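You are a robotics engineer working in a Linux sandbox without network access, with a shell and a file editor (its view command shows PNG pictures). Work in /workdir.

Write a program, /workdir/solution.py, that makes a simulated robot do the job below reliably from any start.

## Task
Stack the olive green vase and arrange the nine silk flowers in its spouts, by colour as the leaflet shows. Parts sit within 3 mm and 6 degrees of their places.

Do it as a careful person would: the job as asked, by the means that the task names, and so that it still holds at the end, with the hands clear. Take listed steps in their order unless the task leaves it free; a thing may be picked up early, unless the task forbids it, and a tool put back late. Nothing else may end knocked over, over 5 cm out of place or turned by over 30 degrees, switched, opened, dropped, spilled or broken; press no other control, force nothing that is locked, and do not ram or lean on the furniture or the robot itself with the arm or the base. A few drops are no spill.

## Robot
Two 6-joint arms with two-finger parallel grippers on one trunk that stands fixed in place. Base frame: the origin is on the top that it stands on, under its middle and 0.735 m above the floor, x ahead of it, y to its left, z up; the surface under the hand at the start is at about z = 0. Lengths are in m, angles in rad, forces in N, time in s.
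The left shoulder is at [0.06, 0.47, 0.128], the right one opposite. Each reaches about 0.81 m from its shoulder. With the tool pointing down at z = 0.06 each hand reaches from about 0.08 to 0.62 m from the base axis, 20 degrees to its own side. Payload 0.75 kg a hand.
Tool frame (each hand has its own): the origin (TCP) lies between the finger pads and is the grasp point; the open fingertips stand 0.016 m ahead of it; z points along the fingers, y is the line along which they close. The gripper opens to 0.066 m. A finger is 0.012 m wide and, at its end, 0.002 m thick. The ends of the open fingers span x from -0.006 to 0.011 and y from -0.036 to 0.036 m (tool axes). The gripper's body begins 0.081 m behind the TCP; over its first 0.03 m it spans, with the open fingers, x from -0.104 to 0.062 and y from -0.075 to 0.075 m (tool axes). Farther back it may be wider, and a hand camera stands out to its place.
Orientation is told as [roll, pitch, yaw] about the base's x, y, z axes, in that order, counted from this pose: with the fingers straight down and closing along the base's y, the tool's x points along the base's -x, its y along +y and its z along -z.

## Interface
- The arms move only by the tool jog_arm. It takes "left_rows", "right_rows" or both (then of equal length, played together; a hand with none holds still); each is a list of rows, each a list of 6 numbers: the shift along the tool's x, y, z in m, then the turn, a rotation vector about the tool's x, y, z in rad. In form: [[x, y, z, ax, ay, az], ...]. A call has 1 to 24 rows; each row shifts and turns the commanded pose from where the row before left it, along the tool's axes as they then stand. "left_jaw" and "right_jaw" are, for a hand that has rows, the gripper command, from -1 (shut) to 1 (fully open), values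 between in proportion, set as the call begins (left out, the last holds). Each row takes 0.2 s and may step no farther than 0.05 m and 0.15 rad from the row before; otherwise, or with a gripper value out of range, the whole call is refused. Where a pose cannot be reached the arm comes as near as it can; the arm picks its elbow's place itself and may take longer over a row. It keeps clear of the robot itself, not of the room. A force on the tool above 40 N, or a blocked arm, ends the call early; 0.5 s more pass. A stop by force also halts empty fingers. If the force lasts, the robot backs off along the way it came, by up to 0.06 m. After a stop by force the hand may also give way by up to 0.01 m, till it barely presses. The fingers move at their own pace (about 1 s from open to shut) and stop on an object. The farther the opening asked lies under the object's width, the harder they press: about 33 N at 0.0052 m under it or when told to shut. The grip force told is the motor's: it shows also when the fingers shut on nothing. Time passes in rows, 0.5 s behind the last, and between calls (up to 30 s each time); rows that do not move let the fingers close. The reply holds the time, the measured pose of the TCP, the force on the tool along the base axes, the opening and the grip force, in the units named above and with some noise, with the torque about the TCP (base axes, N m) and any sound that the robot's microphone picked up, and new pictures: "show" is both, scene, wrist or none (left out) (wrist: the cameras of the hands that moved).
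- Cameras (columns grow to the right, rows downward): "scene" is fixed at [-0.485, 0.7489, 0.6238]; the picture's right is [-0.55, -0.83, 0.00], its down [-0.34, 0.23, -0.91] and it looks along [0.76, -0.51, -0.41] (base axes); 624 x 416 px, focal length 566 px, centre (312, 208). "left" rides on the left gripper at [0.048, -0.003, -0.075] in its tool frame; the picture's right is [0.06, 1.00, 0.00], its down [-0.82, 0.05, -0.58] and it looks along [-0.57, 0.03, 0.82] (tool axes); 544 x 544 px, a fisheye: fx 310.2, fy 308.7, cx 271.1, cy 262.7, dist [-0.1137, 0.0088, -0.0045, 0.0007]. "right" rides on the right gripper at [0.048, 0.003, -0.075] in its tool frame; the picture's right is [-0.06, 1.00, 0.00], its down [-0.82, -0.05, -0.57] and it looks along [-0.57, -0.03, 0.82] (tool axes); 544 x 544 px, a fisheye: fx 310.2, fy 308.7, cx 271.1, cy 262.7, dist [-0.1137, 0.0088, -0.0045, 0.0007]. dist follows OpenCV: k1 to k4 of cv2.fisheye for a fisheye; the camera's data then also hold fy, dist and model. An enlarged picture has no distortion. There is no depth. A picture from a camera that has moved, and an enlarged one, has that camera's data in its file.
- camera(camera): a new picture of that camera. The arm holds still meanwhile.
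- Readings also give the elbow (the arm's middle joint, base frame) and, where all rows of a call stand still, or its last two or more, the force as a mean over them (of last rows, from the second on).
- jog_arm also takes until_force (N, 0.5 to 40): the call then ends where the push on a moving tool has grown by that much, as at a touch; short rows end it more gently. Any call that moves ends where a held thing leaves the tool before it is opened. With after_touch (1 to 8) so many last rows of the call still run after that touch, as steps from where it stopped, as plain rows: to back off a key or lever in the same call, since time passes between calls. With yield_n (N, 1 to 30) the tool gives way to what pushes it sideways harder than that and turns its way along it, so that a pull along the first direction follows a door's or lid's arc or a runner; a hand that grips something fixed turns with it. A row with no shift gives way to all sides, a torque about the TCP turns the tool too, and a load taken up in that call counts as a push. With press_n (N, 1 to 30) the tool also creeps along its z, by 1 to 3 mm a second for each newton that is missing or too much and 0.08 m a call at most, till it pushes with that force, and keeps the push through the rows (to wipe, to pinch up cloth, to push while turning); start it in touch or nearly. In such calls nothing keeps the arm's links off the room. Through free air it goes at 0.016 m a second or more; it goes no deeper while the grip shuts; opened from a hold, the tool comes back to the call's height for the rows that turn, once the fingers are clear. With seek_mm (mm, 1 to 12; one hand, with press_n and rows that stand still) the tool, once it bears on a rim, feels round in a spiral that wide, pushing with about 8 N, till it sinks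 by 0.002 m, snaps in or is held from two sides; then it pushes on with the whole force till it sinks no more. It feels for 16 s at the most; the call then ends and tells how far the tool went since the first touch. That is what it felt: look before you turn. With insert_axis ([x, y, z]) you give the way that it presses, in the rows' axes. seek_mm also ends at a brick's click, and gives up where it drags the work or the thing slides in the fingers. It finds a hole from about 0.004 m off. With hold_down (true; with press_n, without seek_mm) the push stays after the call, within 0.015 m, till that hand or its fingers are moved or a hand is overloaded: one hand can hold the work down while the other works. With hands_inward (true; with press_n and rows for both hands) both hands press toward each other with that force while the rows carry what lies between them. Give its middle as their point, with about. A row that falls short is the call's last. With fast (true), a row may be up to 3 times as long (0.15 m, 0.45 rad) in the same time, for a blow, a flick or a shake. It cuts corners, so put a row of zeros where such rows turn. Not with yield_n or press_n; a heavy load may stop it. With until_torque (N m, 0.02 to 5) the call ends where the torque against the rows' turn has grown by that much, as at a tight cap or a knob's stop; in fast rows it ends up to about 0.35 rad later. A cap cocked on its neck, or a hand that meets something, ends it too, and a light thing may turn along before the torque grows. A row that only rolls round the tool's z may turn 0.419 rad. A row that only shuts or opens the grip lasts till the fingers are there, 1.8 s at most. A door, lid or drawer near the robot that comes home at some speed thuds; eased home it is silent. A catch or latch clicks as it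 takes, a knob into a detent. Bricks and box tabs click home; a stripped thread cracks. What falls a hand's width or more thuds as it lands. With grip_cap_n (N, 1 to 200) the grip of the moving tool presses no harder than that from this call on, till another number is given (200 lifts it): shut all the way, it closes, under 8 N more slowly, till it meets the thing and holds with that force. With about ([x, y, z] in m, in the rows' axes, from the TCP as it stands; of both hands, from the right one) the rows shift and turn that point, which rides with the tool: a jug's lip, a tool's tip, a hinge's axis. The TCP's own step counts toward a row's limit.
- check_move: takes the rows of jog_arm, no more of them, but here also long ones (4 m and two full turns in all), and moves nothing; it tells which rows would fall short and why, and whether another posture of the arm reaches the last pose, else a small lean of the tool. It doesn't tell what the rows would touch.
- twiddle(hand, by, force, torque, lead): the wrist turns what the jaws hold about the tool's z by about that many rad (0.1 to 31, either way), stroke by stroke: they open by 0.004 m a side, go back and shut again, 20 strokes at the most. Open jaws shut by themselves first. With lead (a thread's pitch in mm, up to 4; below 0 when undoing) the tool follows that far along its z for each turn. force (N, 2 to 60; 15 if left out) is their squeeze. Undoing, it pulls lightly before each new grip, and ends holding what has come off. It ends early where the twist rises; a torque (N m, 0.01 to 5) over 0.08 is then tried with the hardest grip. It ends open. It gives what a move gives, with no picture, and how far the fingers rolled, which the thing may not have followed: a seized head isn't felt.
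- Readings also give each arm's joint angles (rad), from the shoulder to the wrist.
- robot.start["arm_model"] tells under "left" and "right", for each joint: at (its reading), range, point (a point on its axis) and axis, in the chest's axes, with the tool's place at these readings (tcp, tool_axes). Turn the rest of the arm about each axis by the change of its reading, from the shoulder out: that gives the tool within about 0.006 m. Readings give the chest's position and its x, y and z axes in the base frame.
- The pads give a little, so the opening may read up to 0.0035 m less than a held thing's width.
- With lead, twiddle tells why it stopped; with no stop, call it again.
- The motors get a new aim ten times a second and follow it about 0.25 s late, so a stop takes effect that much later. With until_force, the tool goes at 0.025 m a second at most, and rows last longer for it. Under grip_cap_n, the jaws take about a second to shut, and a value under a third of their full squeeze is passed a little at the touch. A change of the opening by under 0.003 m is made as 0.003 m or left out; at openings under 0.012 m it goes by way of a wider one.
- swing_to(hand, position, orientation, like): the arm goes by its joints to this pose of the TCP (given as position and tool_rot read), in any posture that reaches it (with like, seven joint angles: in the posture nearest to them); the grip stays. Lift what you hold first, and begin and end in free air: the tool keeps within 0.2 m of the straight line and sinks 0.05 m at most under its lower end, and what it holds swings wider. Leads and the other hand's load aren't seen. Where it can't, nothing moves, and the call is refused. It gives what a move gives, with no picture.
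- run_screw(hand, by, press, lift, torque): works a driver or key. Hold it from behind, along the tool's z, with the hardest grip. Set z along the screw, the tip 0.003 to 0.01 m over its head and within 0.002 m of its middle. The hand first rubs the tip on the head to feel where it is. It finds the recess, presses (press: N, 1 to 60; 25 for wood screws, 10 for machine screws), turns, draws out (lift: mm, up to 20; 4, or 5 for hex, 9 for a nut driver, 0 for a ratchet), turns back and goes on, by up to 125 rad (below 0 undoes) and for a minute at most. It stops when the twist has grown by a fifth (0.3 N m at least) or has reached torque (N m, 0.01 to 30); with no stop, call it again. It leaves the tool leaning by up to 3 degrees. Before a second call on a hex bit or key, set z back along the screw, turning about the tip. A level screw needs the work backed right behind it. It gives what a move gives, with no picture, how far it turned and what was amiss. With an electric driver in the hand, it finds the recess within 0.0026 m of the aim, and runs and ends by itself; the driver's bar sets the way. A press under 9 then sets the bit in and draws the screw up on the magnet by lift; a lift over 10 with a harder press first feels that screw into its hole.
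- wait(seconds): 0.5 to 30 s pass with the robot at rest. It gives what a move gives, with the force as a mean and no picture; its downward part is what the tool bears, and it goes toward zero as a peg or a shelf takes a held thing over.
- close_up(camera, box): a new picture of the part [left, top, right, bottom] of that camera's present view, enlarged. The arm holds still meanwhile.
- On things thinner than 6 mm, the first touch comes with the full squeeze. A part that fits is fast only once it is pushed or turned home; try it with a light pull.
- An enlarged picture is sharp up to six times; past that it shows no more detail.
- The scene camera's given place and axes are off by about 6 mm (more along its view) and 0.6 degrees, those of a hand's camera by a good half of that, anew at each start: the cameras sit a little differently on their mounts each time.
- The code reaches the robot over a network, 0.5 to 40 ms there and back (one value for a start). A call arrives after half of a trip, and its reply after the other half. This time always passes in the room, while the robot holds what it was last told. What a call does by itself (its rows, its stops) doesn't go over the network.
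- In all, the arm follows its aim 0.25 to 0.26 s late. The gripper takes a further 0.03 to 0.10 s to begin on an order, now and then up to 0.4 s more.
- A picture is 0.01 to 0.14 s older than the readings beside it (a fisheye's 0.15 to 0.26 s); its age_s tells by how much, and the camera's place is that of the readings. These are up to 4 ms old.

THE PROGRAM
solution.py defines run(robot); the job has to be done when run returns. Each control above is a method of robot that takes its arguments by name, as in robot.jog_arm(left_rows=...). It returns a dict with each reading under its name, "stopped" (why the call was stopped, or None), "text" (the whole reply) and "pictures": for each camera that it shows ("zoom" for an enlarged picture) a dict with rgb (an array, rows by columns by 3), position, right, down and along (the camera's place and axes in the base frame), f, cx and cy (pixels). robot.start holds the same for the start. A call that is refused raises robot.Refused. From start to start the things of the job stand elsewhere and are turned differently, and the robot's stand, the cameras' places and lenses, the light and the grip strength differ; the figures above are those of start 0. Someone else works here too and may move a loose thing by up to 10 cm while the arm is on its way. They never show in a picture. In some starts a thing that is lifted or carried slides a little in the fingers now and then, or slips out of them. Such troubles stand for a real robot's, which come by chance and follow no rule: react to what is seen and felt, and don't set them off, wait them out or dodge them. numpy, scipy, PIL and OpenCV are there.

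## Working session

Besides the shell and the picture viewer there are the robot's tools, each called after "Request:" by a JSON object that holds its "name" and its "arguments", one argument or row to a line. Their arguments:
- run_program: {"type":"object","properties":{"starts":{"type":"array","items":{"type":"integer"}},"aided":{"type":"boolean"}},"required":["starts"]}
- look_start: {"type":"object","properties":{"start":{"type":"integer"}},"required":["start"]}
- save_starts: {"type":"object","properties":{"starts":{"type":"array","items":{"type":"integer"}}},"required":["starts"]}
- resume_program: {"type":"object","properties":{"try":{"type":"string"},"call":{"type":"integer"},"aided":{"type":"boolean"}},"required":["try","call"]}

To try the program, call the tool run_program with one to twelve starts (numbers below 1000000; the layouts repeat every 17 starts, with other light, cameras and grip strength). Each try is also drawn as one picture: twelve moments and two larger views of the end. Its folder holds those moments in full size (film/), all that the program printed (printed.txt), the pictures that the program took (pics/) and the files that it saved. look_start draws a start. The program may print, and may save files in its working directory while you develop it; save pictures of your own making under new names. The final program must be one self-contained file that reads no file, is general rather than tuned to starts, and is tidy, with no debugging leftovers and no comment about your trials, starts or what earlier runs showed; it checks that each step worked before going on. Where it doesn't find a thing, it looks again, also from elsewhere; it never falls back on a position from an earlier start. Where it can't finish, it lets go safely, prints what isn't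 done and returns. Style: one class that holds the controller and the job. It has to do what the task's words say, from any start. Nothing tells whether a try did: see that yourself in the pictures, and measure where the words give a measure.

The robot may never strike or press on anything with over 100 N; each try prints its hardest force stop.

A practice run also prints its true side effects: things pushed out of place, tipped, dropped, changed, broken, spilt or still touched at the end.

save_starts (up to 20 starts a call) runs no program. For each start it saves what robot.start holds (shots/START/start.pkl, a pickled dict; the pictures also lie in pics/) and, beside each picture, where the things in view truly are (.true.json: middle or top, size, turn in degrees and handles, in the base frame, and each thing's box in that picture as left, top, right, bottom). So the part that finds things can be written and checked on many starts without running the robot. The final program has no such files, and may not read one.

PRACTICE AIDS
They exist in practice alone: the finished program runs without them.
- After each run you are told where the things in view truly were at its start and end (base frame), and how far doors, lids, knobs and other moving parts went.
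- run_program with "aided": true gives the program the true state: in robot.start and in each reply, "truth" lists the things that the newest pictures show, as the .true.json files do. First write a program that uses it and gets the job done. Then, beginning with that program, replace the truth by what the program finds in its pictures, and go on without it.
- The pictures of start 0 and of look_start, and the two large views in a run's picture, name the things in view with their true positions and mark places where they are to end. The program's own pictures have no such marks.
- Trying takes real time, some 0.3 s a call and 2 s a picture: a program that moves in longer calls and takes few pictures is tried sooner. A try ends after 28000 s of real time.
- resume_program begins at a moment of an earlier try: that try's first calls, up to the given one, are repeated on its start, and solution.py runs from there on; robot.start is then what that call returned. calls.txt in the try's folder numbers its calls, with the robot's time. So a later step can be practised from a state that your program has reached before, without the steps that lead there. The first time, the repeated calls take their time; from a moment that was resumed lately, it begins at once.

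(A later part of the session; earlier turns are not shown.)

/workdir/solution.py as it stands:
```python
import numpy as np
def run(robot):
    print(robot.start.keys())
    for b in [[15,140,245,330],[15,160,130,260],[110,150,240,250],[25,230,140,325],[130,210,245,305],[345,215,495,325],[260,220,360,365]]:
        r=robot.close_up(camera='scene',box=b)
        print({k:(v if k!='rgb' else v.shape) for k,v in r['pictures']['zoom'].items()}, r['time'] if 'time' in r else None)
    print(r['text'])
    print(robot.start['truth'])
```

Request:
{"name": "run_program", "arguments": {
  "starts": [1],
  "aided": true
}}

```text
start 1: the program ran to its end; ended at 0 s after 7 calls; force stops 0; side effects: none; picture: runs/003_start1/film.png
truly, at the start (base frame, m): vase tier middle [0.186, 0.137, 0.057], turned -78.0 degrees; vase neck middle [0.254, -0.206, 0.047], turned -78.0 degrees; silk marigold middle [0.344, 0.309, 0.067], turned -78.0 degrees; silk marigold middle [0.362, -0.229, 0.067], turned -78.0 degrees; silk marigold middle [0.292, -0.336, 0.067], turned -78.0 degrees; silk marigold middle [0.281, 0.198, 0.067], turned -78.0 degrees; silk daisy middle [0.458, -0.301, 0.067], turned -78.0 degrees; silk daisy middle [0.158, 0.269, 0.067], turned -78.0 degrees; silk daisy middle [0.251, 0.289, 0.067], turned -78.0 degrees; silk daisy middle [0.458, -0.205, 0.067], turned -78.0 degrees; silk marigold middle [0.373, 0.218, 0.067], turned -78.0 degrees; spouted vase middle [0.252, -0.028, 0.059], turned -78.0 degrees; flower kit board middle [0.335, -0.01, 0.02], turned -78.0 degrees; leaflet middle [0.589, 0.444, 0.133], turned -87.0 degrees
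truly, at the end (base frame, m): vase tier middle [0.186, 0.137, 0.057], turned -78.0 degrees; vase neck middle [0.254, -0.206, 0.047], turned -78.0 degrees; silk marigold middle [0.344, 0.309, 0.067], turned -78.0 degrees; silk marigold middle [0.362, -0.229, 0.067], turned -78.0 degrees; silk marigold middle [0.292, -0.336, 0.067], turned -78.0 degrees; silk marigold middle [0.281, 0.198, 0.067], turned -78.0 degrees; silk daisy middle [0.458, -0.301, 0.067], turned -78.0 degrees; silk daisy middle [0.158, 0.269, 0.067], turned -78.0 degrees; silk daisy middle [0.251, 0.289, 0.067], turned -78.0 degrees; silk daisy middle [0.458, -0.205, 0.067], turned -78.0 degrees; silk marigold middle [0.373, 0.218, 0.067], turned -78.0 degrees; spouted vase middle [0.252, -0.028, 0.059], turned -78.0 degrees; flower kit board middle [0.335, -0.01, 0.02], turned -78.0 degrees; leaflet middle [0.589, 0.444, 0.133], turned -87.0 degrees
  0.    ]), 'down': array([-0.1783,  0.1224, -0.9763]), 'along': array([ 0.8048, -0.5527, -0.2163]), 'f': 2161.2, 'cx': -96.4, 'cy': -26.5, 'age_s': 0.034, 'rgb': (416, 624, 3)} None
{'position': array([-0.5188,  0.7805,  0.425 ]), 'right': array([-0.5661, -0.8244,  0.    ]), 'down': array([-0.1783,  0.1224, -0.9763]), 'along': array([ 0.8048, -0.5527, -0.2163]), 'f': 1639.5, 'cx': 317.7, 'cy': -34.4, 'age_s': 0.021, 'rgb': (416, 624, 3)} None
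2.87 times; it has an f, cx and cy of its own
[{'name': 'vase tier', 'centre': [0.186, 0.137, 0.057], 'size': [0.081, 0.081, 0.095], 'yaw': -78.0, 'tilt': 0, 'foot_top_z': [0.01, 0.105]}, {'name': 'vase neck', 'centre': [0.254, -0.206, 0.047], 'size': [0.033, 0.033, 0.074], 'yaw': -78.0, 'tilt': 0, 'foot_top_z': [0.01, 0.084]}, {'name': 'silk marigold', 'centre': [0.344, 0.309, 0.067], 'size': [0.044, 0.043, 0.114], 'yaw': -78.0, 'tilt': 0, 'foot_top_z': [0.01, 0.124]}, {'name': 'silk marigold', 'centre': [0.362, -0.229, 0.067], 'size': [0.044, 0.043, 0.114], 'yaw': -78.0, 'tilt': 0, 'foot_top_z': [0.01, 0.124]}, {'name': 'silk marigold', 'centre': [0.292, -0.336, 0.067], 'size': [0.044, 0.043, 0.114], 'yaw': -78.0, 'tilt': 0, 'foot_top_z': [0.01, 0.124]}, {'name': 'silk marigold', 'centre': [0.281, 0.198, 0.067], 'size': [0.044, 0.043, 0.114], 'yaw': -78.0, 'tilt': 0, 'foot_top_z': [0.01, 0.124]}, {'name': 'silk daisy', 'centre': [0.458, -0.301, 0.067], 'size': [0.044, 0.043, 0.114], 'yaw': -78.0, 'tilt': 0, 'foot_top_z': [0.01, 0.124]}, {'name': 'silk daisy', 'centre': [0.158, 0.269, 0.067], 'size': [0.044, 0.043, 0.114], 'yaw': -78.0, 'tilt': 0, 'foot_top_z': [0.01, 0.124]}, {'name': 'silk daisy', 'centre': [0.251, 0.289, 0.067], 'size': [0.044, 0.043, 0.114], 'yaw': -78.0, 'tilt': 0, 'foot_top_z': [0.01, 0.124]}, {'name': 'silk daisy', 'centre': [0.458, -0.205, 0.067], 'size': [0.044, 0.043, 0.114], 'yaw': -78.0, 'tilt': 1, 'foot_top_z': [0.009, 0.125]}, {'name': 'silk marigold', 'centre': [0.373, 0.218, 0.067], 'size': [0.044, 0.043, 0.114], 'yaw': -78.0, 'tilt': 0, 'foot_top_z': [0.01, 0.124]}, {'name': 'spouted vase', 'centre': [0.252, -0.028, 0.059], 'size': [0.129, 0.129, 0.099], 'yaw': -78.0, 'tilt': 0, 'foot_top_z': [0.01, 0.109]}, {'name': 'flower kit board',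 'centre': [0.335, -0.01, 0.02], 'size': [0.72, 0.35, 0.04], 'yaw': -78.0, 'tilt': 0, 'foot_top_z': [0.0, 0.04]}, {'name': 'leaflet', 'centre': [0.589, 0.444, 0.133], 'size': [0.42, 0.193, 0.265], 'yaw': -87.0, 'tilt': 0, 'foot_top_z': [0.0, 0.265]}]
```

```bash
cd /workdir; ls runs/003_start1 runs/003_start1/*/; cat runs/003_start1/calls.txt; head -c 600 runs/003_start1/printed.txt; cat > /workdir/mont.py <<'EOF'
import sys
from PIL import Image
def mont(files,out,cols,scale=1.0):
    ims=[Image.open(f).convert('RGB') for f in files]
    w=int(max(i.width for i in ims)*scale);h=int(max(i.height for i in ims)*scale)
    rows=(len(ims)+cols-1)//cols
    W=Image.new('RGB',(w*cols,h*rows))
    for k,im in enumerate(ims):
        im=im.resize((int(im.width*scale),int(im.height*scale)),Image.LANCZOS)
        W.paste(im,((k%cols)*w,(k//cols)*h))
    W.save(out)
if __name__=='__main__':
    mont(sys.argv[4:],sys.argv[1],int(sys.argv[2]),float(sys.argv[3]))
EOF
python3 mont.py /tmp/m.png 2 1.3 $(ls runs/003_start1/pics/*zoom*.png | sed -n 2,7p)
```

```text
runs/003_start1:
calls.txt
film
film.png
pics
printed.txt
solution.py

runs/003_start1/film/:
00_0s.png
01_0s.png
02_0s.png
03_0s.png
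04_0s.png
05_0s.png
06_0s.png
07_0s.png
08_0s.png
09_0s.png
10_0s.png
11_0s.png

runs/003_start1/pics/:
000_left.json
000_left.png
000_right.json
000_right.png
000_scene.json
000_scene.png
001_zoom.json
001_zoom.png
002_zoom.json
002_zoom.png
003_zoom.json
003_zoom.png
004_zoom.json
004_zoom.png
005_zoom.json
005_zoom.png
006_zoom.json
006_zoom.png
007_zoom.json
007_zoom.png
1 0.0 s close_up
2 0.1 s close_up
3 0.1 s close_up
4 0.1 s close_up
5 0.1 s close_up
6 0.2 s close_up
7 0.2 s close_up
dict_keys(['stopped', 'text', 'time', 'left_position', 'left_tool_rot', 'left_wrist_force', 'left_torque', 'left_opening', 'left_grasp_force', 'left_joint angles', 'left_elbow', 'right_position', 'right_tool_rot', 'right_wrist_force', 'right_torque', 'right_opening', 'right_grasp_force', 'right_joint angles', 'right_elbow', 'chest position', 'chest axes', 'truth', 'pictures', 'arm_model'])
{'position': array([-0.5188,  0.7805,  0.425 ]), 'right': array([-0.5661, -0.8244,  0.    ]), 'down': array([-0.1783,  0.1224, -0.9763]), 'along': array([ 0.8048, -0.5527, -0.2163]), 'f': 1251.2, 'cx': 683.1
```

View /tmp/m.png

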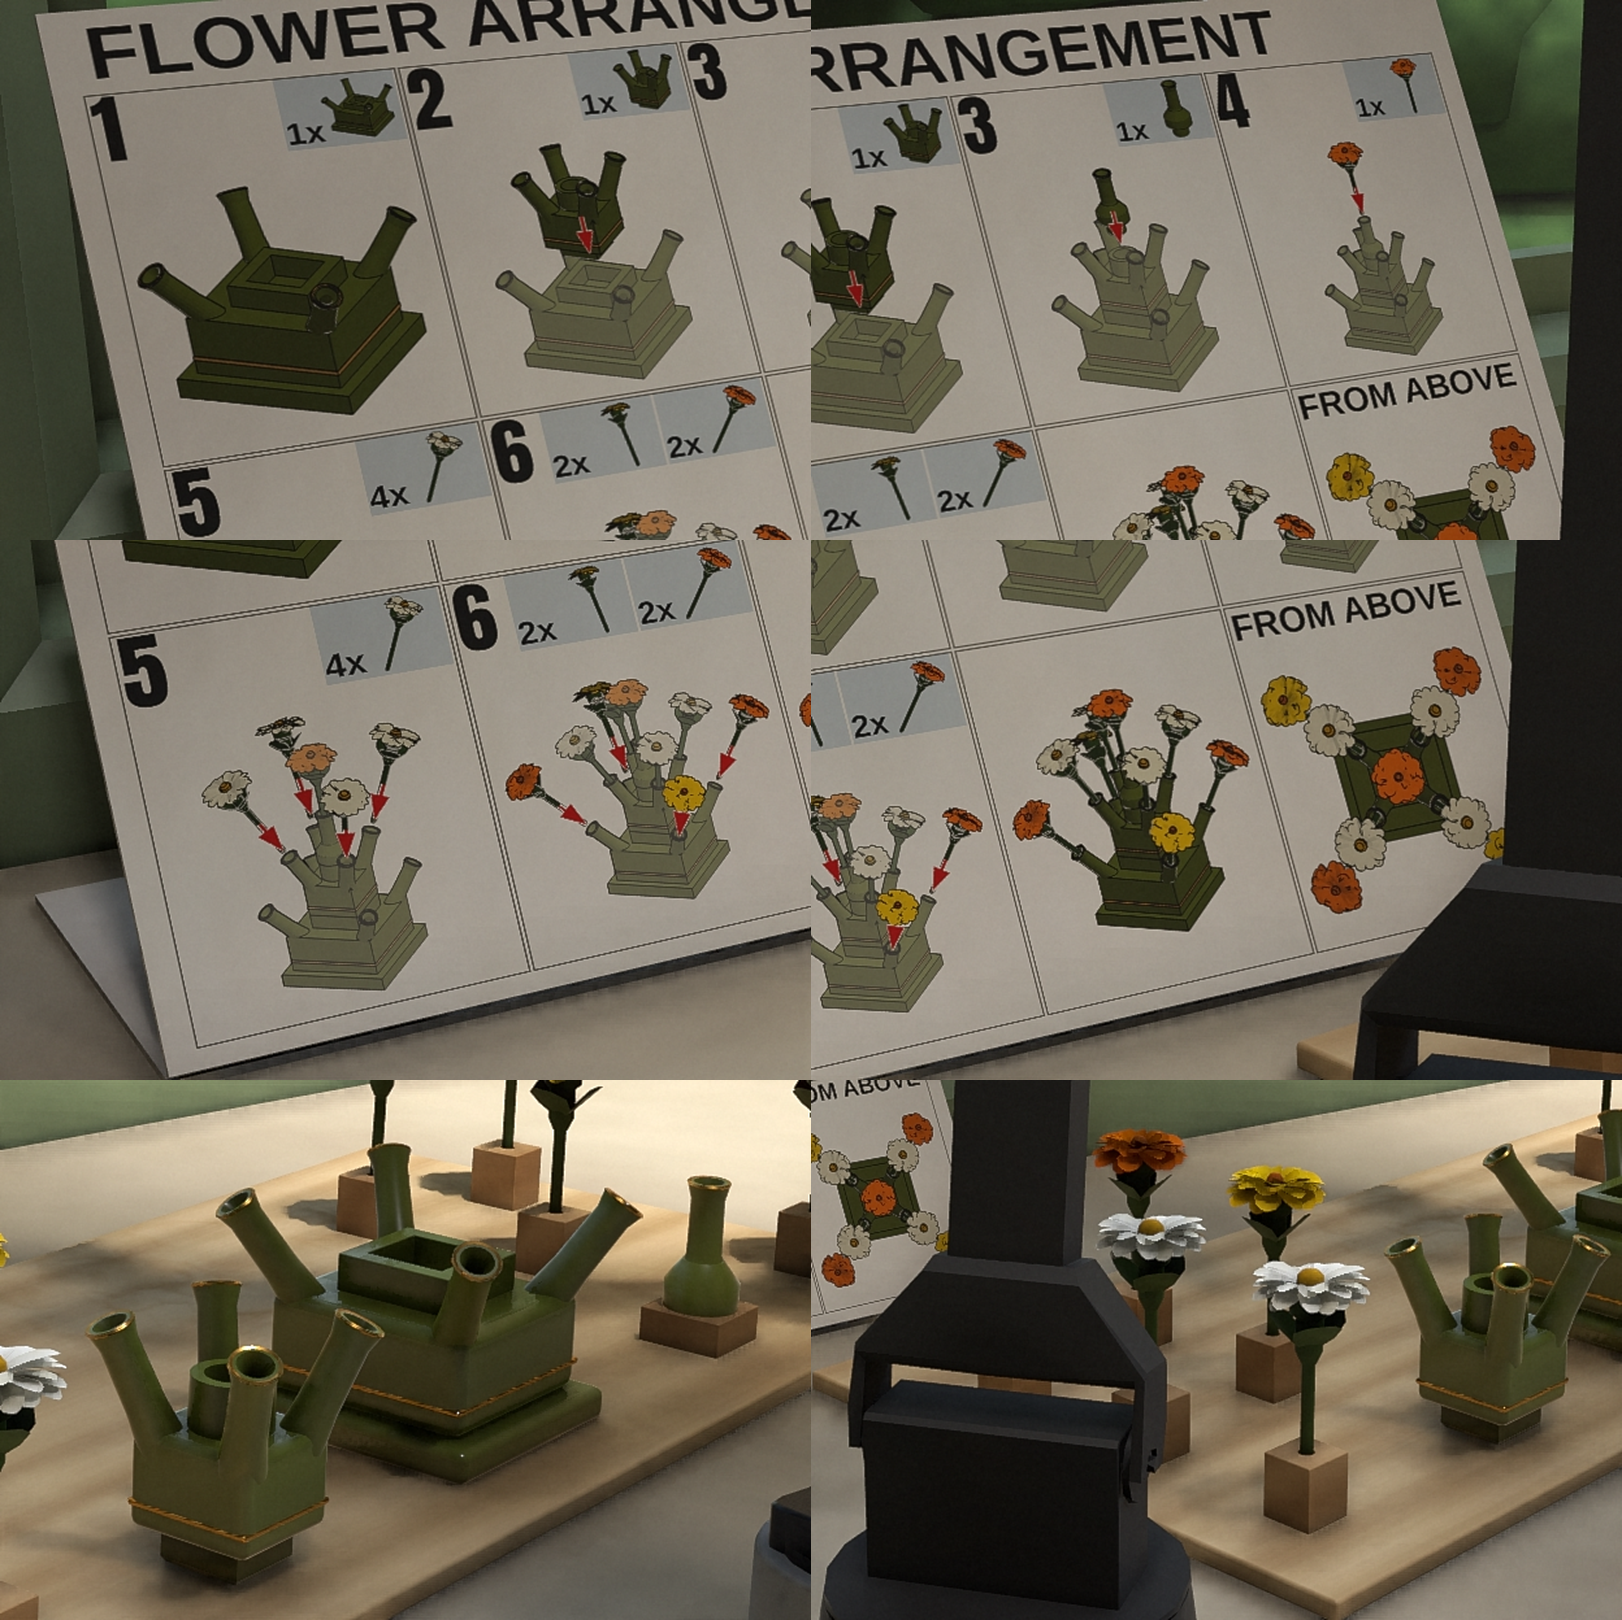

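```bash
mkdir -p /workdir/dev; cd /workdir
cat > dev/base.py <<'EOF'
import numpy as np, pickle, time
from scipy.spatial.transform import Rotation as Rot
R0=np.diag([-1.,1,-1])
def rpy2R(r): return Rot.from_euler('xyz',r).as_matrix()@R0
def R2rpy(R): return Rot.from_matrix(R@R0).as_euler('xyz')
def rv(v): return Rot.from_rotvec(v).as_matrix()
def lg(R): return Rot.from_matrix(R).as_rotvec()
class Dev:
    def __init__(s,robot):
        s.r=robot; s.last=robot.start; s.log=[]
        s.cmd={h:s.pose(h) for h in ('left','right')}
    def pose(s,h): return np.array(s.last[h+'_position']),rpy2R(s.last[h+'_tool_rot'])
    def rows(s,h,p,R,step=0.03,turn=0.12):
        p0,Ra=s.cmd[h]; w=lg(Ra.T@R)
        n=max(1,int(np.ceil(max(np.linalg.norm(p-p0)/step,np.linalg.norm(w)/turn))))
        out=[]
        for k in range(n):
            Rk=Ra@rv(w*k/n)
            out.append([*map(float,Rk.T@(p-p0)/n),*map(float,w/n)])
        return out
    def go(s,h,p,R=None,step=0.03,turn=0.12,hold=0,tag='',**kw):
        p=np.array(p,float); R=s.cmd[h][1] if R is None else R
        rows=s.rows(h,p,R,step,turn)+[[0]*6]*hold
        if 'jaw' in kw: kw[h+'_jaw']=kw.pop('jaw')
        for i in range(0,len(rows),24):
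            s.last=s.r.jog_arm(**{h+'_rows':rows[i:i+24]},**kw)
        s.cmd[h]=(p,R); s.rep(h,tag)
        return s.last
    def swing(s,h,p,R,like=None,tag=''):
        kw={} if like is None else {'like':list(map(float,like))}
        s.last=s.r.swing_to(hand=h,position=list(map(float,p)),orientation=list(map(float,R2rpy(R))),**kw)
        s.cmd[h]=(np.array(p,float),R); s.rep(h,tag)
    def rep(s,h,tag=''):
        p,R=s.pose(h); pc,Rc=s.cmd[h]
        print(tag,h[0],'t%.1f'%s.last['time'],'p',p,'e',np.round((p-pc)*1e3,1),'r',np.round(np.degrees(lg(R@Rc.T)),1),'F',s.last[h+'_wrist_force'],'o',s.last[h+'_opening'],s.last[h+'_grasp_force'],s.last['stopped'] or '')
    def pic(s,c,box=None,tag=''):
        r=s.r.camera(camera=c) if box is None else s.r.close_up(camera=c,box=list(box))
        p=r['pictures'][c if box is None else 'zoom']
        s.log.append(dict(tag=tag,cam=c,box=box,pic=p,read={k:v for k,v in s.last.items() if k not in('pictures','arm_model')},truth=r.get('truth')))
        return p
    def save(s): pickle.dump(s.log,open('log.pkl','wb'))
def frame(z,xh):
    z=np.array(z,float);z/=np.linalg.norm(z);x=np.array(xh,float);x-=z*(x@z);x/=np.linalg.norm(x)
    return np.stack([x,np.cross(z,x),z],1)
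EOF
cat > dev/e1.py <<'EOF'
def run(robot):
    import os
    print(os.getcwd(), os.path.exists('/workdir/dev/base.py'))
    d=Dev(robot); t0=time.time()
    h='right'
    p,R=d.cmd[h]
    for i in range(3): d.go(h,p,R,tag='zero')
    print(d.last['text'])
    d.go('left',[0.25,0.33,0.28],R0)
    for dx in [0.001,0.002,0.003,0.004,0.006,0.008,0.006,0.004,0.002,0,-0.002,-0.004]:
        d.go(h,p+[dx,0,0],R,tag='dx%g'%dx)
    for dx in [0.002,0.004,0.006,0.008,0.006,0.004,0.002,0,-0.002,-0.004]:
        d.go(h,p+[-0.004,0,dx],R,tag='dz%g'%dx)
    print('real',time.time()-t0)
    V=np.array([0.252,-0.028,0.06])
    for az,el,dist in [(90,60,0.12),(90,35,0.14),(50,45,0.13),(130,45,0.13)]:
        a,e=np.radians([az,el])
        z=np.array([np.cos(a)*np.cos(e),np.sin(a)*np.cos(e),-np.sin(e)])
        Rr=frame(z,[0,0,-1])
        pp=V-z*dist+[0,0,0.05]
        d.go(h,pp+[0,0,0.0],Rr,hold=2,tag='view')
        print(d.last['right_joint angles'])
        d.pic(h); d.pic(h,[130,20,410,300])
    d.go(h,d.cmd[h][0],hold=5,jaw=-0.85); d.pic(h); d.pic('scene')
    print('real',time.time()-t0)
    d.save()
EOF
cat dev/base.py dev/e1.py > solution.py
```

```text
(no output)
```

Request:
{"name": "run_program", "arguments": {
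  "starts": [1]
}}

```text
start 1: the program ran to its end; ended at 34 s after 41 calls; force stops 0; side effects: none; picture: runs/004_start1/film.png
truly, at the start (base frame, m): vase tier middle [0.186, 0.137, 0.057], turned -78.0 degrees; vase neck middle [0.254, -0.206, 0.047], turned -78.0 degrees; silk marigold middle [0.344, 0.309, 0.067], turned -78.0 degrees; silk marigold middle [0.362, -0.229, 0.067], turned -78.0 degrees; silk marigold middle [0.292, -0.336, 0.067], turned -78.0 degrees; silk marigold middle [0.281, 0.198, 0.067], turned -78.0 degrees; silk daisy middle [0.458, -0.301, 0.067], turned -78.0 degrees; silk daisy middle [0.158, 0.269, 0.067], turned -78.0 degrees; silk daisy middle [0.251, 0.289, 0.067], turned -78.0 degrees; silk daisy middle [0.458, -0.205, 0.067], turned -78.0 degrees; silk marigold middle [0.373, 0.218, 0.067], turned -78.0 degrees; spouted vase middle [0.252, -0.028, 0.059], turned -78.0 degrees; flower kit board middle [0.335, -0.01, 0.02], turned -78.0 degrees; leaflet middle [0.589, 0.444, 0.133], turned -87.0 degrees
truly, at the end (base frame, m): vase tier middle [0.186, 0.137, 0.057], turned -78.0 degrees; vase neck middle [0.254, -0.206, 0.047], turned -78.0 degrees; silk marigold middle [0.344, 0.309, 0.067], turned -78.0 degrees; silk marigold middle [0.362, -0.229, 0.067], turned -78.0 degrees; silk marigold middle [0.292, -0.336, 0.067], turned -78.0 degrees; silk marigold middle [0.281, 0.198, 0.067], turned -78.0 degrees; silk daisy middle [0.458, -0.301, 0.067], turned -78.0 degrees; silk daisy middle [0.158, 0.269, 0.067], turned -78.0 degrees; silk daisy middle [0.251, 0.289, 0.067], turned -78.0 degrees; silk daisy middle [0.458, -0.205, 0.067], turned -78.0 degrees; silk marigold middle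 [0.373, 0.218, 0.067], turned -78.0 degrees; spouted vase middle [0.252, -0.028, 0.059], turned -78.0 degrees; flower kit board middle [0.335, -0.01, 0.02], turned -78.0 degrees; leaflet middle [0.589, 0.444, 0.133], turned -87.0 degrees
.004 r t9.8 p [ 0.29   -0.0572  0.2726] e [ 1.4 -0.8  2.9] r [ 0.4 -0.3 -0. ] F [2.9, 5.6, 4.8] o 0.066 0.0 
dx0.002 r t10.6 p [ 0.2878 -0.0564  0.2688] e [ 1.2  0.  -0.9] r [ 0.  -0.1  0. ] F [4.4, 7.2, 4.8] o 0.066 0.1 
dx0 r t11.3 p [ 0.2859 -0.0556  0.2684] e [ 1.3  0.8 -1.3] r [-0.1 -0.1  0. ] F [4.7, 7.6, 5.1] o 0.066 0.1 
dx-0.002 r t12.0 p [ 0.2843 -0.0549  0.2654] e [ 1.7  1.5 -4.3] r [-0.4  0.1  0. ] F [4.8, 8.7, 6.1] o 0.066 0.0 
dx-0.004 r t12.7 p [ 0.2828 -0.0543  0.2616] e [ 2.2  2.1 -8.1] r [-0.8  0.3  0. ] F [5.9, 10.0, 5.2] o 0.066 0.0 
dz0.002 r t13.4 p [ 0.2825 -0.0546  0.2621] e [ 1.9  1.8 -9.6] r [-0.8  0.3  0. ] F [-2.1, -3.4, -4.6] o 0.066 0.0 
dz0.004 r t14.1 p [ 0.2821 -0.0552  0.2654] e [ 1.5  1.2 -8.3] r [-0.7  0.3  0. ] F [-1.8, -4.8, -5.6] o 0.066 0.1 
dz0.006 r t14.8 p [ 0.2818 -0.0556  0.2695] e [ 1.2  0.8 -6.2] r [-0.5  0.1 -0.1] F [-2.1, -5.7, -5.3] o 0.066 0.1 
dz0.008 r t15.6 p [ 0.2815 -0.0562  0.2723] e [ 0.9  0.2 -5.4] r [-0.3 -0.   0. ] F [-3.2, -5.9, -6.1] o 0.066 0.0 
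dz0.006 r t16.3 p [ 0.2816 -0.056   0.2725] e [ 1.   0.4 -3.2] r [-0.3 -0.   0. ] F [4.3, 7.4, 5.1] o 0.066 0.1 
dz0.004 r t17.0 p [ 0.2817 -0.0553  0.2696] e [ 1.1  1.1 -4.1] r [-0.4  0.1  0. ] F [4.6, 8.5, 5.0] o 0.066 0.0 
dz0.002 r t17.7 p [ 0.2818 -0.055   0.2647] e [ 1.2  1.4 -7. ] r [-0.7  0.3  0. ] F [6.5, 10.4, 5.9] o 0.066 0.0 
dz0 r t18.4 p [ 0.2821 -0.0544  0.2627] e [ 1.5  2.  -7. ] r [-0.7  0.3  0. ] F [5.4, 10.9, 6.5] o 0.066 0.0 
dz-0.002 r t19.1 p [ 0.2822 -0.0544  0.2588] e [ 1.6  2.  -8.9] r [-1.   0.4  0. ] F [6.1, 11.5, 6.5] o 0.066 0.0 
dz-0.004 r t19.9 p [ 0.2825 -0.054   0.2575] e [ 1.9  2.4 -8.2] r [-1.   0.4  0. ] F [5.9, 12.0, 5.9] o 0.066 0.2 
real 13.495641231536865
view r t23.6 p [ 0.2527 -0.086   0.2098] e [ 0.7  2.  -4.1] r [-0.3  0.2 -0.1] F [4.0, 6.3, 0.9] o 0.066 0.1 
[0.976, -0.038, 0.0, 1.765, 0.339, 1.004, -0.717]
view r t25.3 p [ 0.2537 -0.1411  0.1893] e [ 1.7  1.6 -1. ] r [0.  0.4 0.1] F [4.6, 4.2, 0.3] o 0.066 0.1 
[0.703, -0.246, 0.0, 2.264, 1.138, 0.763, -1.595]
view r t27.5 p [ 0.1929 -0.1025  0.2047] e [-0.  -4.1  2.8] r [ 0.5 -0.2  0.1] F [0.2, -4.8, -2.3] o 0.066 0.1 
[1.41, -0.279, 0.0, 2.149, -0.637, 0.654, 0.927]
view r t30.9 p [ 0.3088 -0.1005  0.2059] e [-2.3 -2.1  4. ] r [ 0.5  0.  -0.4] F [-6.3, -4.3, -3.3] o 0.066 0.0 
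[0.653, 0.251, 0.0, 1.511, 0.798, 1.459, -1.74]
 r t33.5 p [ 0.3092 -0.1008  0.2057] e [-1.9 -2.4  3.8] r [ 0.5 -0.   0. ] F [-4.7, -3.6, -2.7] o 0.0056 0.0 
real 34.32747459411621
```

```bash
cd /workdir; ls runs/004_start1; head -33 runs/004_start1/printed.txt | cut -c1-150; python3 mont.py /tmp/m.png 3 1.0 $(ls runs/004_start1/pics/*.png | tail -n 10 | head -9)
```

```text
calls.txt
film
film.png
log.pkl
pics
printed.txt
solution.py
/workdir/runs/004_start1 True
zero r t0.8 p [ 0.2849 -0.0563  0.2696] e [ 0.3  0.1 -0.1] r [ 0.1 -0.1 -0.1] F [3.6, 6.2, 5.4] o 0.066 0.0 
zero r t1.5 p [ 0.2849 -0.0563  0.2695] e [ 0.3  0.1 -0.2] r [ 0.  -0.1  0. ] F [3.6, 6.8, 5.5] o 0.066 0.0 
zero r t2.2 p [ 0.2848 -0.0563  0.2694] e [ 0.2  0.1 -0.3] r [ 0.  -0.1  0. ] F [2.5, 5.9, 2.9] o 0.066 0.0 
time: 2.2
left_position: [0.3174, 0.1564, 0.2714]
left_tool_rot: [0.007, 0.009, -0.002]
left_wrist_force: [-1.4, 2.1, -2.1]
left_mean force: [-1.63, 1.74, -1.75]
left_torque: [-0.03, -0.1, 0.02]
left_opening: 0.066
left_grasp_force: 0.0
left_joint angles: [0.881, 0.185, 0.0, 1.187, 0.002, 1.78, 0.88]
left_elbow: [0.1319, 0.382, 0.412]
right_position: [0.2848, -0.0563, 0.2694]
right_tool_rot: [-0.014, 0.005, 0.002]
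right_wrist_force: [2.5, 5.9, 2.9]
right_mean force: [3.53, 5.61, 4.05]
right_torque: [-0.11, 0.1, 0.01]
right_opening: 0.066
right_grasp_force: 0.0
right_joint angles: [1.073, 0.483, 0.0, 0.738, -0.002, 1.936, 1.072]
right_elbow: [0.1521, -0.3011, 0.366]
right joints allow a turn about the tool's z of: [1.92, -4.014]
chest position: [-0.0001, -0.0001, 0.1281]
chest axes: [[1.0, 0.0, 0.0], [0.0, 1.0, 0.0], [0.0, 0.0, 1.0]]
 l t4.1 p [0.2537 0.3282 0.2783] e [ 3.7 -1.8 -1.7] r [-0.1  0.2  0.1] F [3.1, -2.9, 3.0] o 0.066 0.0 
dx0.001 r t4.8 p [ 0.2847 -0.0562  0.2691] e [-0.9  0.2 -0.6] r [ 0.  -0.1  0. ] F [-0.9, -0.1, -0.1] o 0.066 0.1 
dx0.002 r t5.5 p [ 0.2848 -0.0562  0.2691] e [-1.8  0.2 -0.6] r [ 0.  -0.1  0. ] F [-0.3, 0.1, 0.3] o 0.066 0.1 
dx0.003 r t6.3 p [ 0.2861 -0.0567  0.269 ] e [-1.5 -0.3 -0.7] r [ 0.  -0.1  0. ] F [-4.0, -5.1, -5.1] o 0.066 0.2 
dx0.004 r t7.0 p [ 0.2862 -0.0567  0.2697] e [-2.4 -0.3  0. ] r [ 0.1 -0.2 -0. ] F [-4.8, -9.0, -6.4] o 0.066 0.0 
dx0.006 r t7.7 p [ 0.288  -0.057   0.2732] e [-2.6 -0.6  3.5] r [ 0.5 -0.4 -0. ] F [-5.9, -11.3, -7.7] o 0.066 0.0 
dx0.008 r t8.4 p [ 0.2896 -0.0572  0.274 ] e [-3.  -0.8  4.3] r [ 0.5 -0.4 -0. ] F [-5.3, -9.9, -6.7] o 0.066 0.1 
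```

View /tmp/m.png

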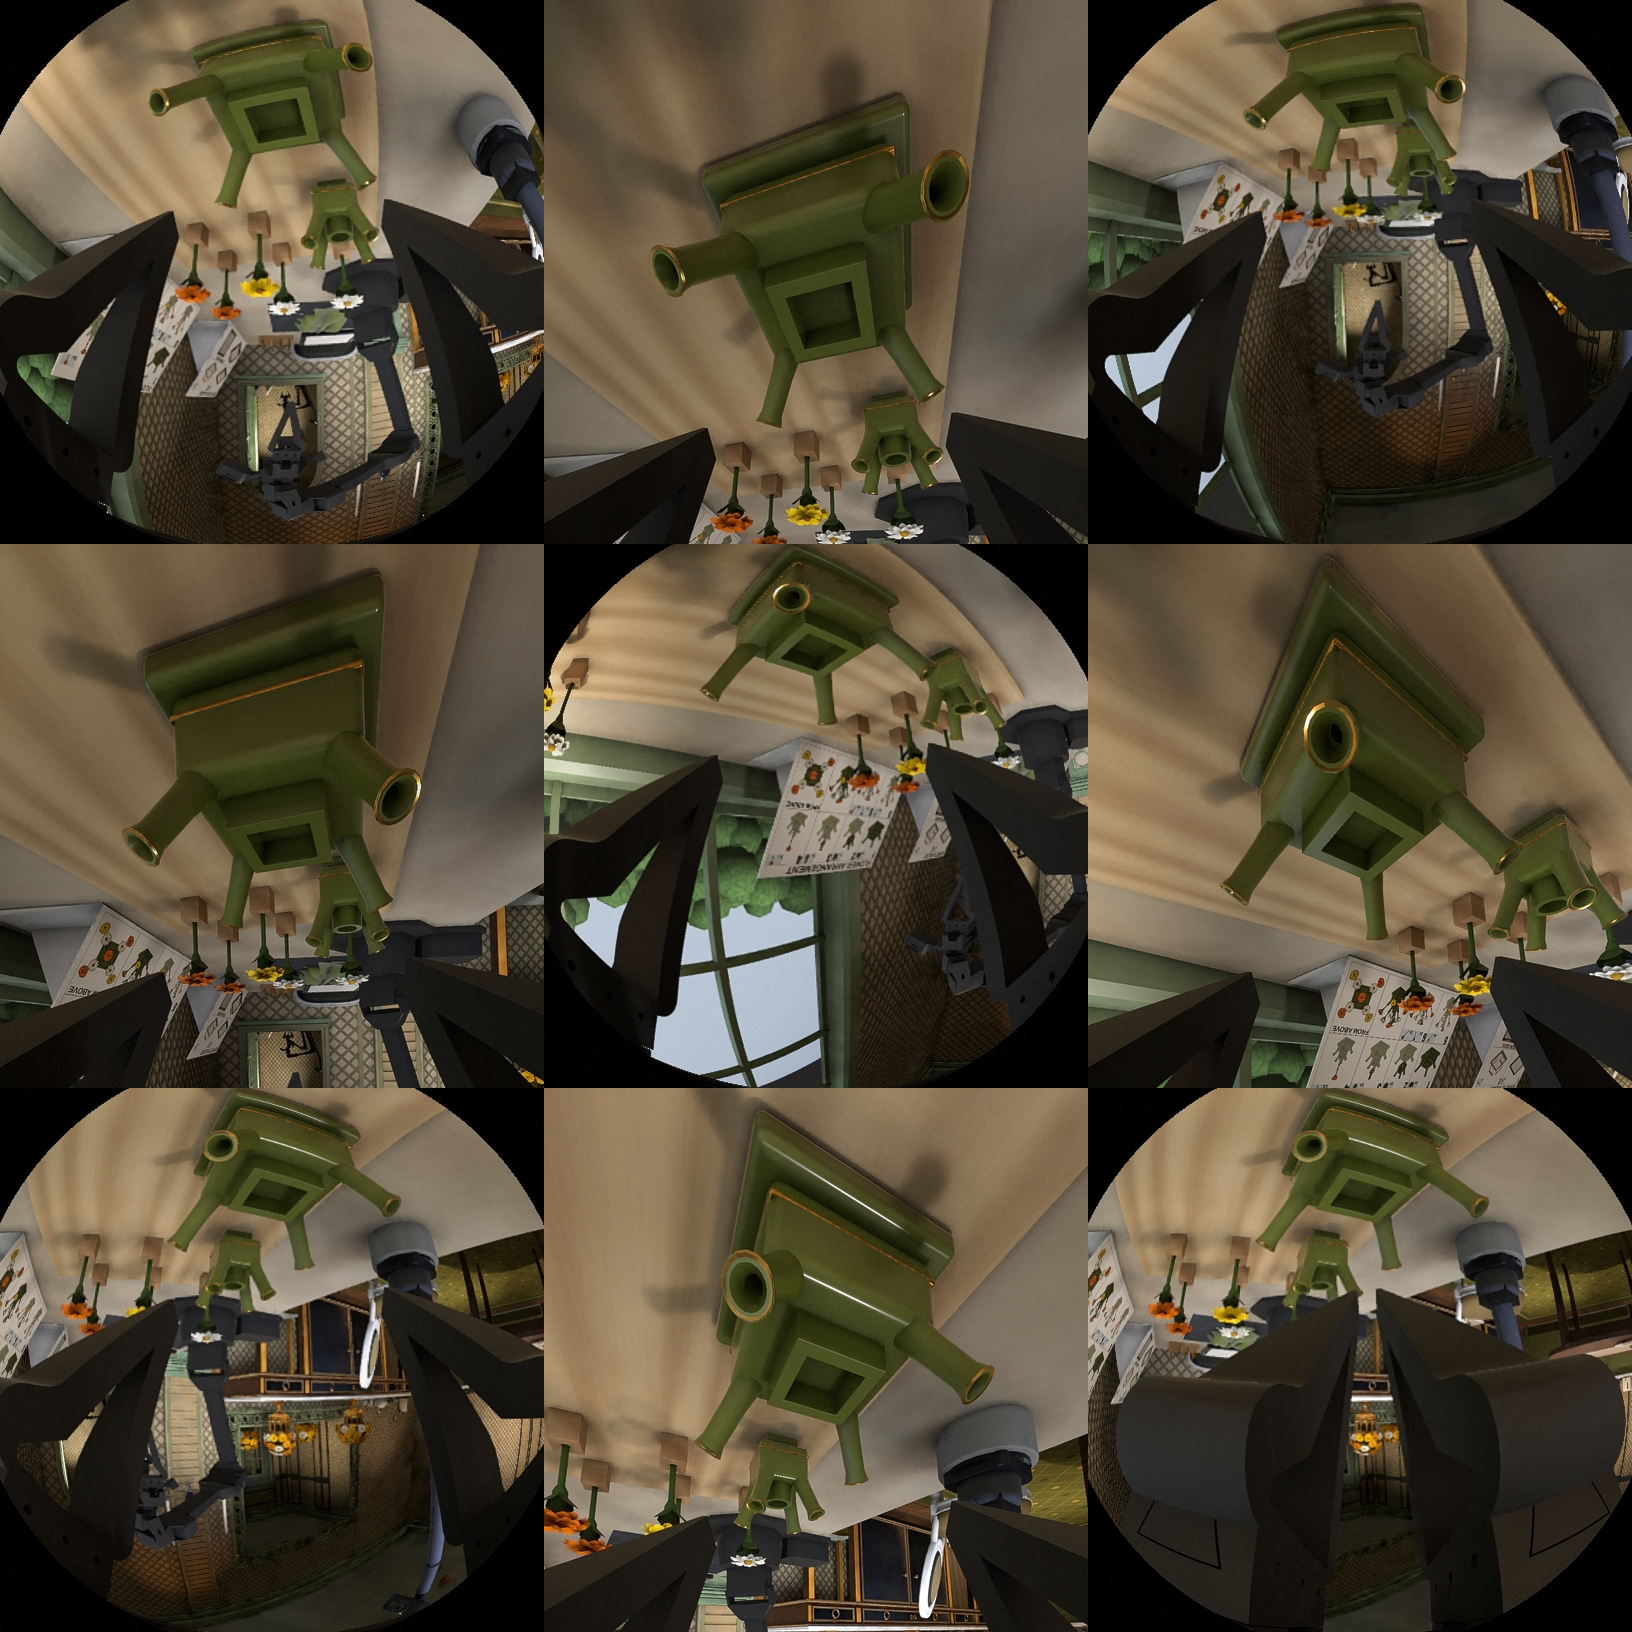

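```bash
cd /workdir; cat >> dev/base.py <<'EOF'
class Kin:
    def __init__(s,start,h):
        m=start['arm_model'][h]; i=[0,1,3,4,5,6]
        c=np.array(start['chest position'])
        s.at=np.array(m['at'])[i]; s.pt=np.array(m['point'])[i]+c; s.ax=np.array(m['axis'])[i]
        s.ax/=np.linalg.norm(s.ax,axis=1)[:,None]
        s.lim=np.array(m['range'])[i]; s.tcp=np.array(m['tcp'])+c
        u,_,vt=np.linalg.svd(np.array(m['tool_axes']).T); s.R=u@vt
    def fk(s,q,jac=False):
        R=np.eye(3);t=np.zeros(3);A=[];P=[]
        for k in range(6):
            A.append(R@s.ax[k]);P.append(R@s.pt[k]+t)
            Rk=rv(s.ax[k]*(q[k]-s.at[k])); t=t+R@(s.pt[k]-Rk@s.pt[k]); R=R@Rk
        p=R@s.tcp+t
        if not jac: return p,R@s.R
        A=np.array(A);P=np.array(P)
        return p,R@s.R,np.vstack([np.cross(A,p-P).T,A.T])
    def ik(s,p,R,q):
        q=np.array(q,float)
        for _ in range(30):
            pp,RR,J=s.fk(q,True); e=np.r_[p-pp,lg(R@RR.T)]
            if np.abs(e).max()<1e-7: break
            q+=np.clip(np.linalg.solve(J.T@J+1e-6*np.eye(6),J.T@e),-.3,.3)
        return q
def q6(r,h): return np.array(r[h+'_joint angles'])[[0,1,3,4,5,6]]
EOF
cat > dev/e2.py <<'EOF'
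def run(robot):
    d=Dev(robot); h='right'; K=Kin(robot.start,h)
    d.rep=lambda *a: None
    d.go('left',[0.25,0.33,0.28],R0)
    a,e=np.radians([120,45])
    z=np.array([np.cos(a)*np.cos(e),np.sin(a)*np.cos(e),-np.sin(e)])
    d.go(h,[0.3,-0.11,0.22],frame(z,[0,0,-1]),hold=2)
    L=[]
    q0=K.ik(*d.cmd[h],q6(d.last,h))
    def step(q,tag,hold=0,**kw):
        d.go(h,*K.fk(q),hold=hold,**kw); L.append(dict(tag=tag,qc=q.copy(),r={k:v for k,v in d.last.items() if k!='pictures'}))
    step(q0,'init')
    for j in range(6):
        q=q0.copy()
        for s in [1]*10+[0]*2+[-1]*20+[0]*2+[1]*10:
            q[j]+=s*0.003; step(q,'j%d'%j)
    for j in range(3):
        q=q0.copy()
        for s in [0.03,0,0,-0.03,0,0,-0.03,0,0,0.03,0,0,0.1,0,0,-0.1,0,0]:
            q[j]+=s; step(q,'b%d'%j)
    pickle.dump((L,{k:v for k,v in robot.start.items() if k!='pictures'}),open('log.pkl','wb'))
EOF
cat dev/base.py dev/e2.py > solution.py
```

```text
(no output)
```

Request:
{"name": "run_program", "arguments": {
  "starts": [1]
}}

```text
start 1: the program ran to its end; ended at 237 s after 321 calls; force stops 0; side effects: none; picture: runs/005_start1/film.png
truly, at the start (base frame, m): vase tier middle [0.186, 0.137, 0.057], turned -78.0 degrees; vase neck middle [0.254, -0.206, 0.047], turned -78.0 degrees; silk marigold middle [0.344, 0.309, 0.067], turned -78.0 degrees; silk marigold middle [0.362, -0.229, 0.067], turned -78.0 degrees; silk marigold middle [0.292, -0.336, 0.067], turned -78.0 degrees; silk marigold middle [0.281, 0.198, 0.067], turned -78.0 degrees; silk daisy middle [0.458, -0.301, 0.067], turned -78.0 degrees; silk daisy middle [0.158, 0.269, 0.067], turned -78.0 degrees; silk daisy middle [0.251, 0.289, 0.067], turned -78.0 degrees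; silk daisy middle [0.458, -0.205, 0.067], turned -78.0 degrees; silk marigold middle [0.373, 0.218, 0.067], turned -78.0 degrees; spouted vase middle [0.252, -0.028, 0.059], turned -78.0 degrees; flower kit board middle [0.335, -0.01, 0.02], turned -78.0 degrees; leaflet middle [0.589, 0.444, 0.133], turned -87.0 degrees
truly, at the end (base frame, m): vase tier middle [0.186, 0.137, 0.057], turned -78.0 degrees; vase neck middle [0.254, -0.206, 0.047], turned -78.0 degrees; silk marigold middle [0.344, 0.309, 0.067], turned -78.0 degrees; silk marigold middle [0.362, -0.229, 0.067], turned -78.0 degrees; silk marigold middle [0.292, -0.336, 0.067], turned -78.0 degrees; silk marigold middle [0.281, 0.198, 0.067], turned -78.0 degrees; silk daisy middle [0.458, -0.301, 0.067], turned -78.0 degrees; silk daisy middle [0.158, 0.269, 0.067], turned -78.0 degrees; silk daisy middle [0.251, 0.289, 0.067], turned -78.0 degrees; silk daisy middle [0.458, -0.205, 0.067], turned -78.0 degrees; silk marigold middle [0.373, 0.218, 0.067], turned -78.0 degrees; spouted vase middle [0.252, -0.028, 0.059], turned -78.0 degrees; flower kit board middle [0.335, -0.01, 0.02], turned -78.0 degrees; leaflet middle [0.589, 0.444, 0.133], turned -87.0 degrees
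```

```bash
cd /workdir; python3 -c "import matplotlib" ; cat > dev/plot.py <<'EOF'
import numpy as np, cv2
COL=[(200,0,0),(0,140,0),(0,0,220),(160,0,160),(0,140,160),(0,0,0),(120,120,120)]
def panel(series,title='',w=560,h=230,xy=False):
    im=np.full((h,w,3),255,np.uint8)
    S=[(np.asarray(s[0]),np.asarray(s[1])) if xy else (np.arange(len(s)),np.asarray(s)) for s in series]
    x0=min(s[0].min() for s in S);x1=max(s[0].max() for s in S);y0=min(s[1].min() for s in S);y1=max(s[1].max() for s in S)
    if y1==y0:y1+=1
    f=lambda x,y:np.c_[40+(x-x0)/(x1-x0)*(w-50),h-15-(y-y0)/(y1-y0)*(h-35)].astype(np.int32)
    if y0<0<y1: cv2.polylines(im,[f(np.array([x0,x1]),np.zeros(2))],False,(200,200,200))
    for k,(x,y) in enumerate(S):
        P=f(x,y);cv2.polylines(im,[P],False,COL[k%7],1,cv2.LINE_AA)
        for p in P: cv2.circle(im,tuple(map(int,p)),1,COL[k%7],-1)
    for t,p in [(title,(60,12)),('%.3g'%y1,(0,25)),('%.3g'%y0,(0,h-15)),('%.3g'%x0,(40,h-2)),('%.3g'%x1,(w-40,h-2))]: cv2.putText(im,t,p,0,0.4,(0,0,0),1,cv2.LINE_AA)
    return im
def grid(ps,cols,out='/tmp/m.png'):
    while len(ps)%cols: ps.append(np.full_like(ps[0],255))
    cv2.imwrite(out,np.vstack([np.hstack(ps[i:i+cols]) for i in range(0,len(ps),cols)]))
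EOF
cat > /tmp/a.py <<'EOF'
import sys; sys.path.insert(0,'/workdir/dev')
from base import *; from plot import *
L,st=pickle.load(open('/workdir/runs/005_start1/log.pkl','rb'));h='right';K=Kin(st,h)
print(L[0]['qc'])
e=np.array([K.fk(q6(l['r'],h))[0]-l['r'][h+'_position'] for l in L]);print(e.mean(0),e.std(0))
ps=[]
for tag in ['j0','j1','j2','j3','j4','j5','b0','b1','b2']:
    l=[x for x in L if x['tag']==tag];j=int(tag[1])
    qc=np.array([x['qc'] for x in l]);qm=np.array([K.ik(np.array(x['r'][h+'_position']),rpy2R(x['r'][h+'_tool_rot']),x['qc']) for x in l])
    qr=np.array([q6(x['r'],h) for x in l])
    E=(qr-qc)*1e3
    tau=np.array([K.fk(x['qc'],True)[2].T@np.r_[x['r'][h+'_wrist_force'],x['r'][h+'_torque']] for x in l])
    ps.append(panel(list(E.T)+[(qc[:,j]-L[0]['qc'][j])*(300 if tag[0]=='j' else 100)],tag+' err mrad'))
    ps.append(panel(list(tau.T),tag+' tau'))
grid(ps,4)
EOF
python3 /tmp/a.py
```

```text
[ 0.65324513  0.12579199  1.6364711   0.80224374  1.34447756 -1.61748798]
[-1.51494199e-04 -7.47461844e-05  2.15883209e-04] [0.00022768 0.00019153 0.00031793]Traceback (most recent call last):
  File "<string>", line 1, in <module>
    import matplotlib
ModuleNotFoundError: No module named 'matplotlib'
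```

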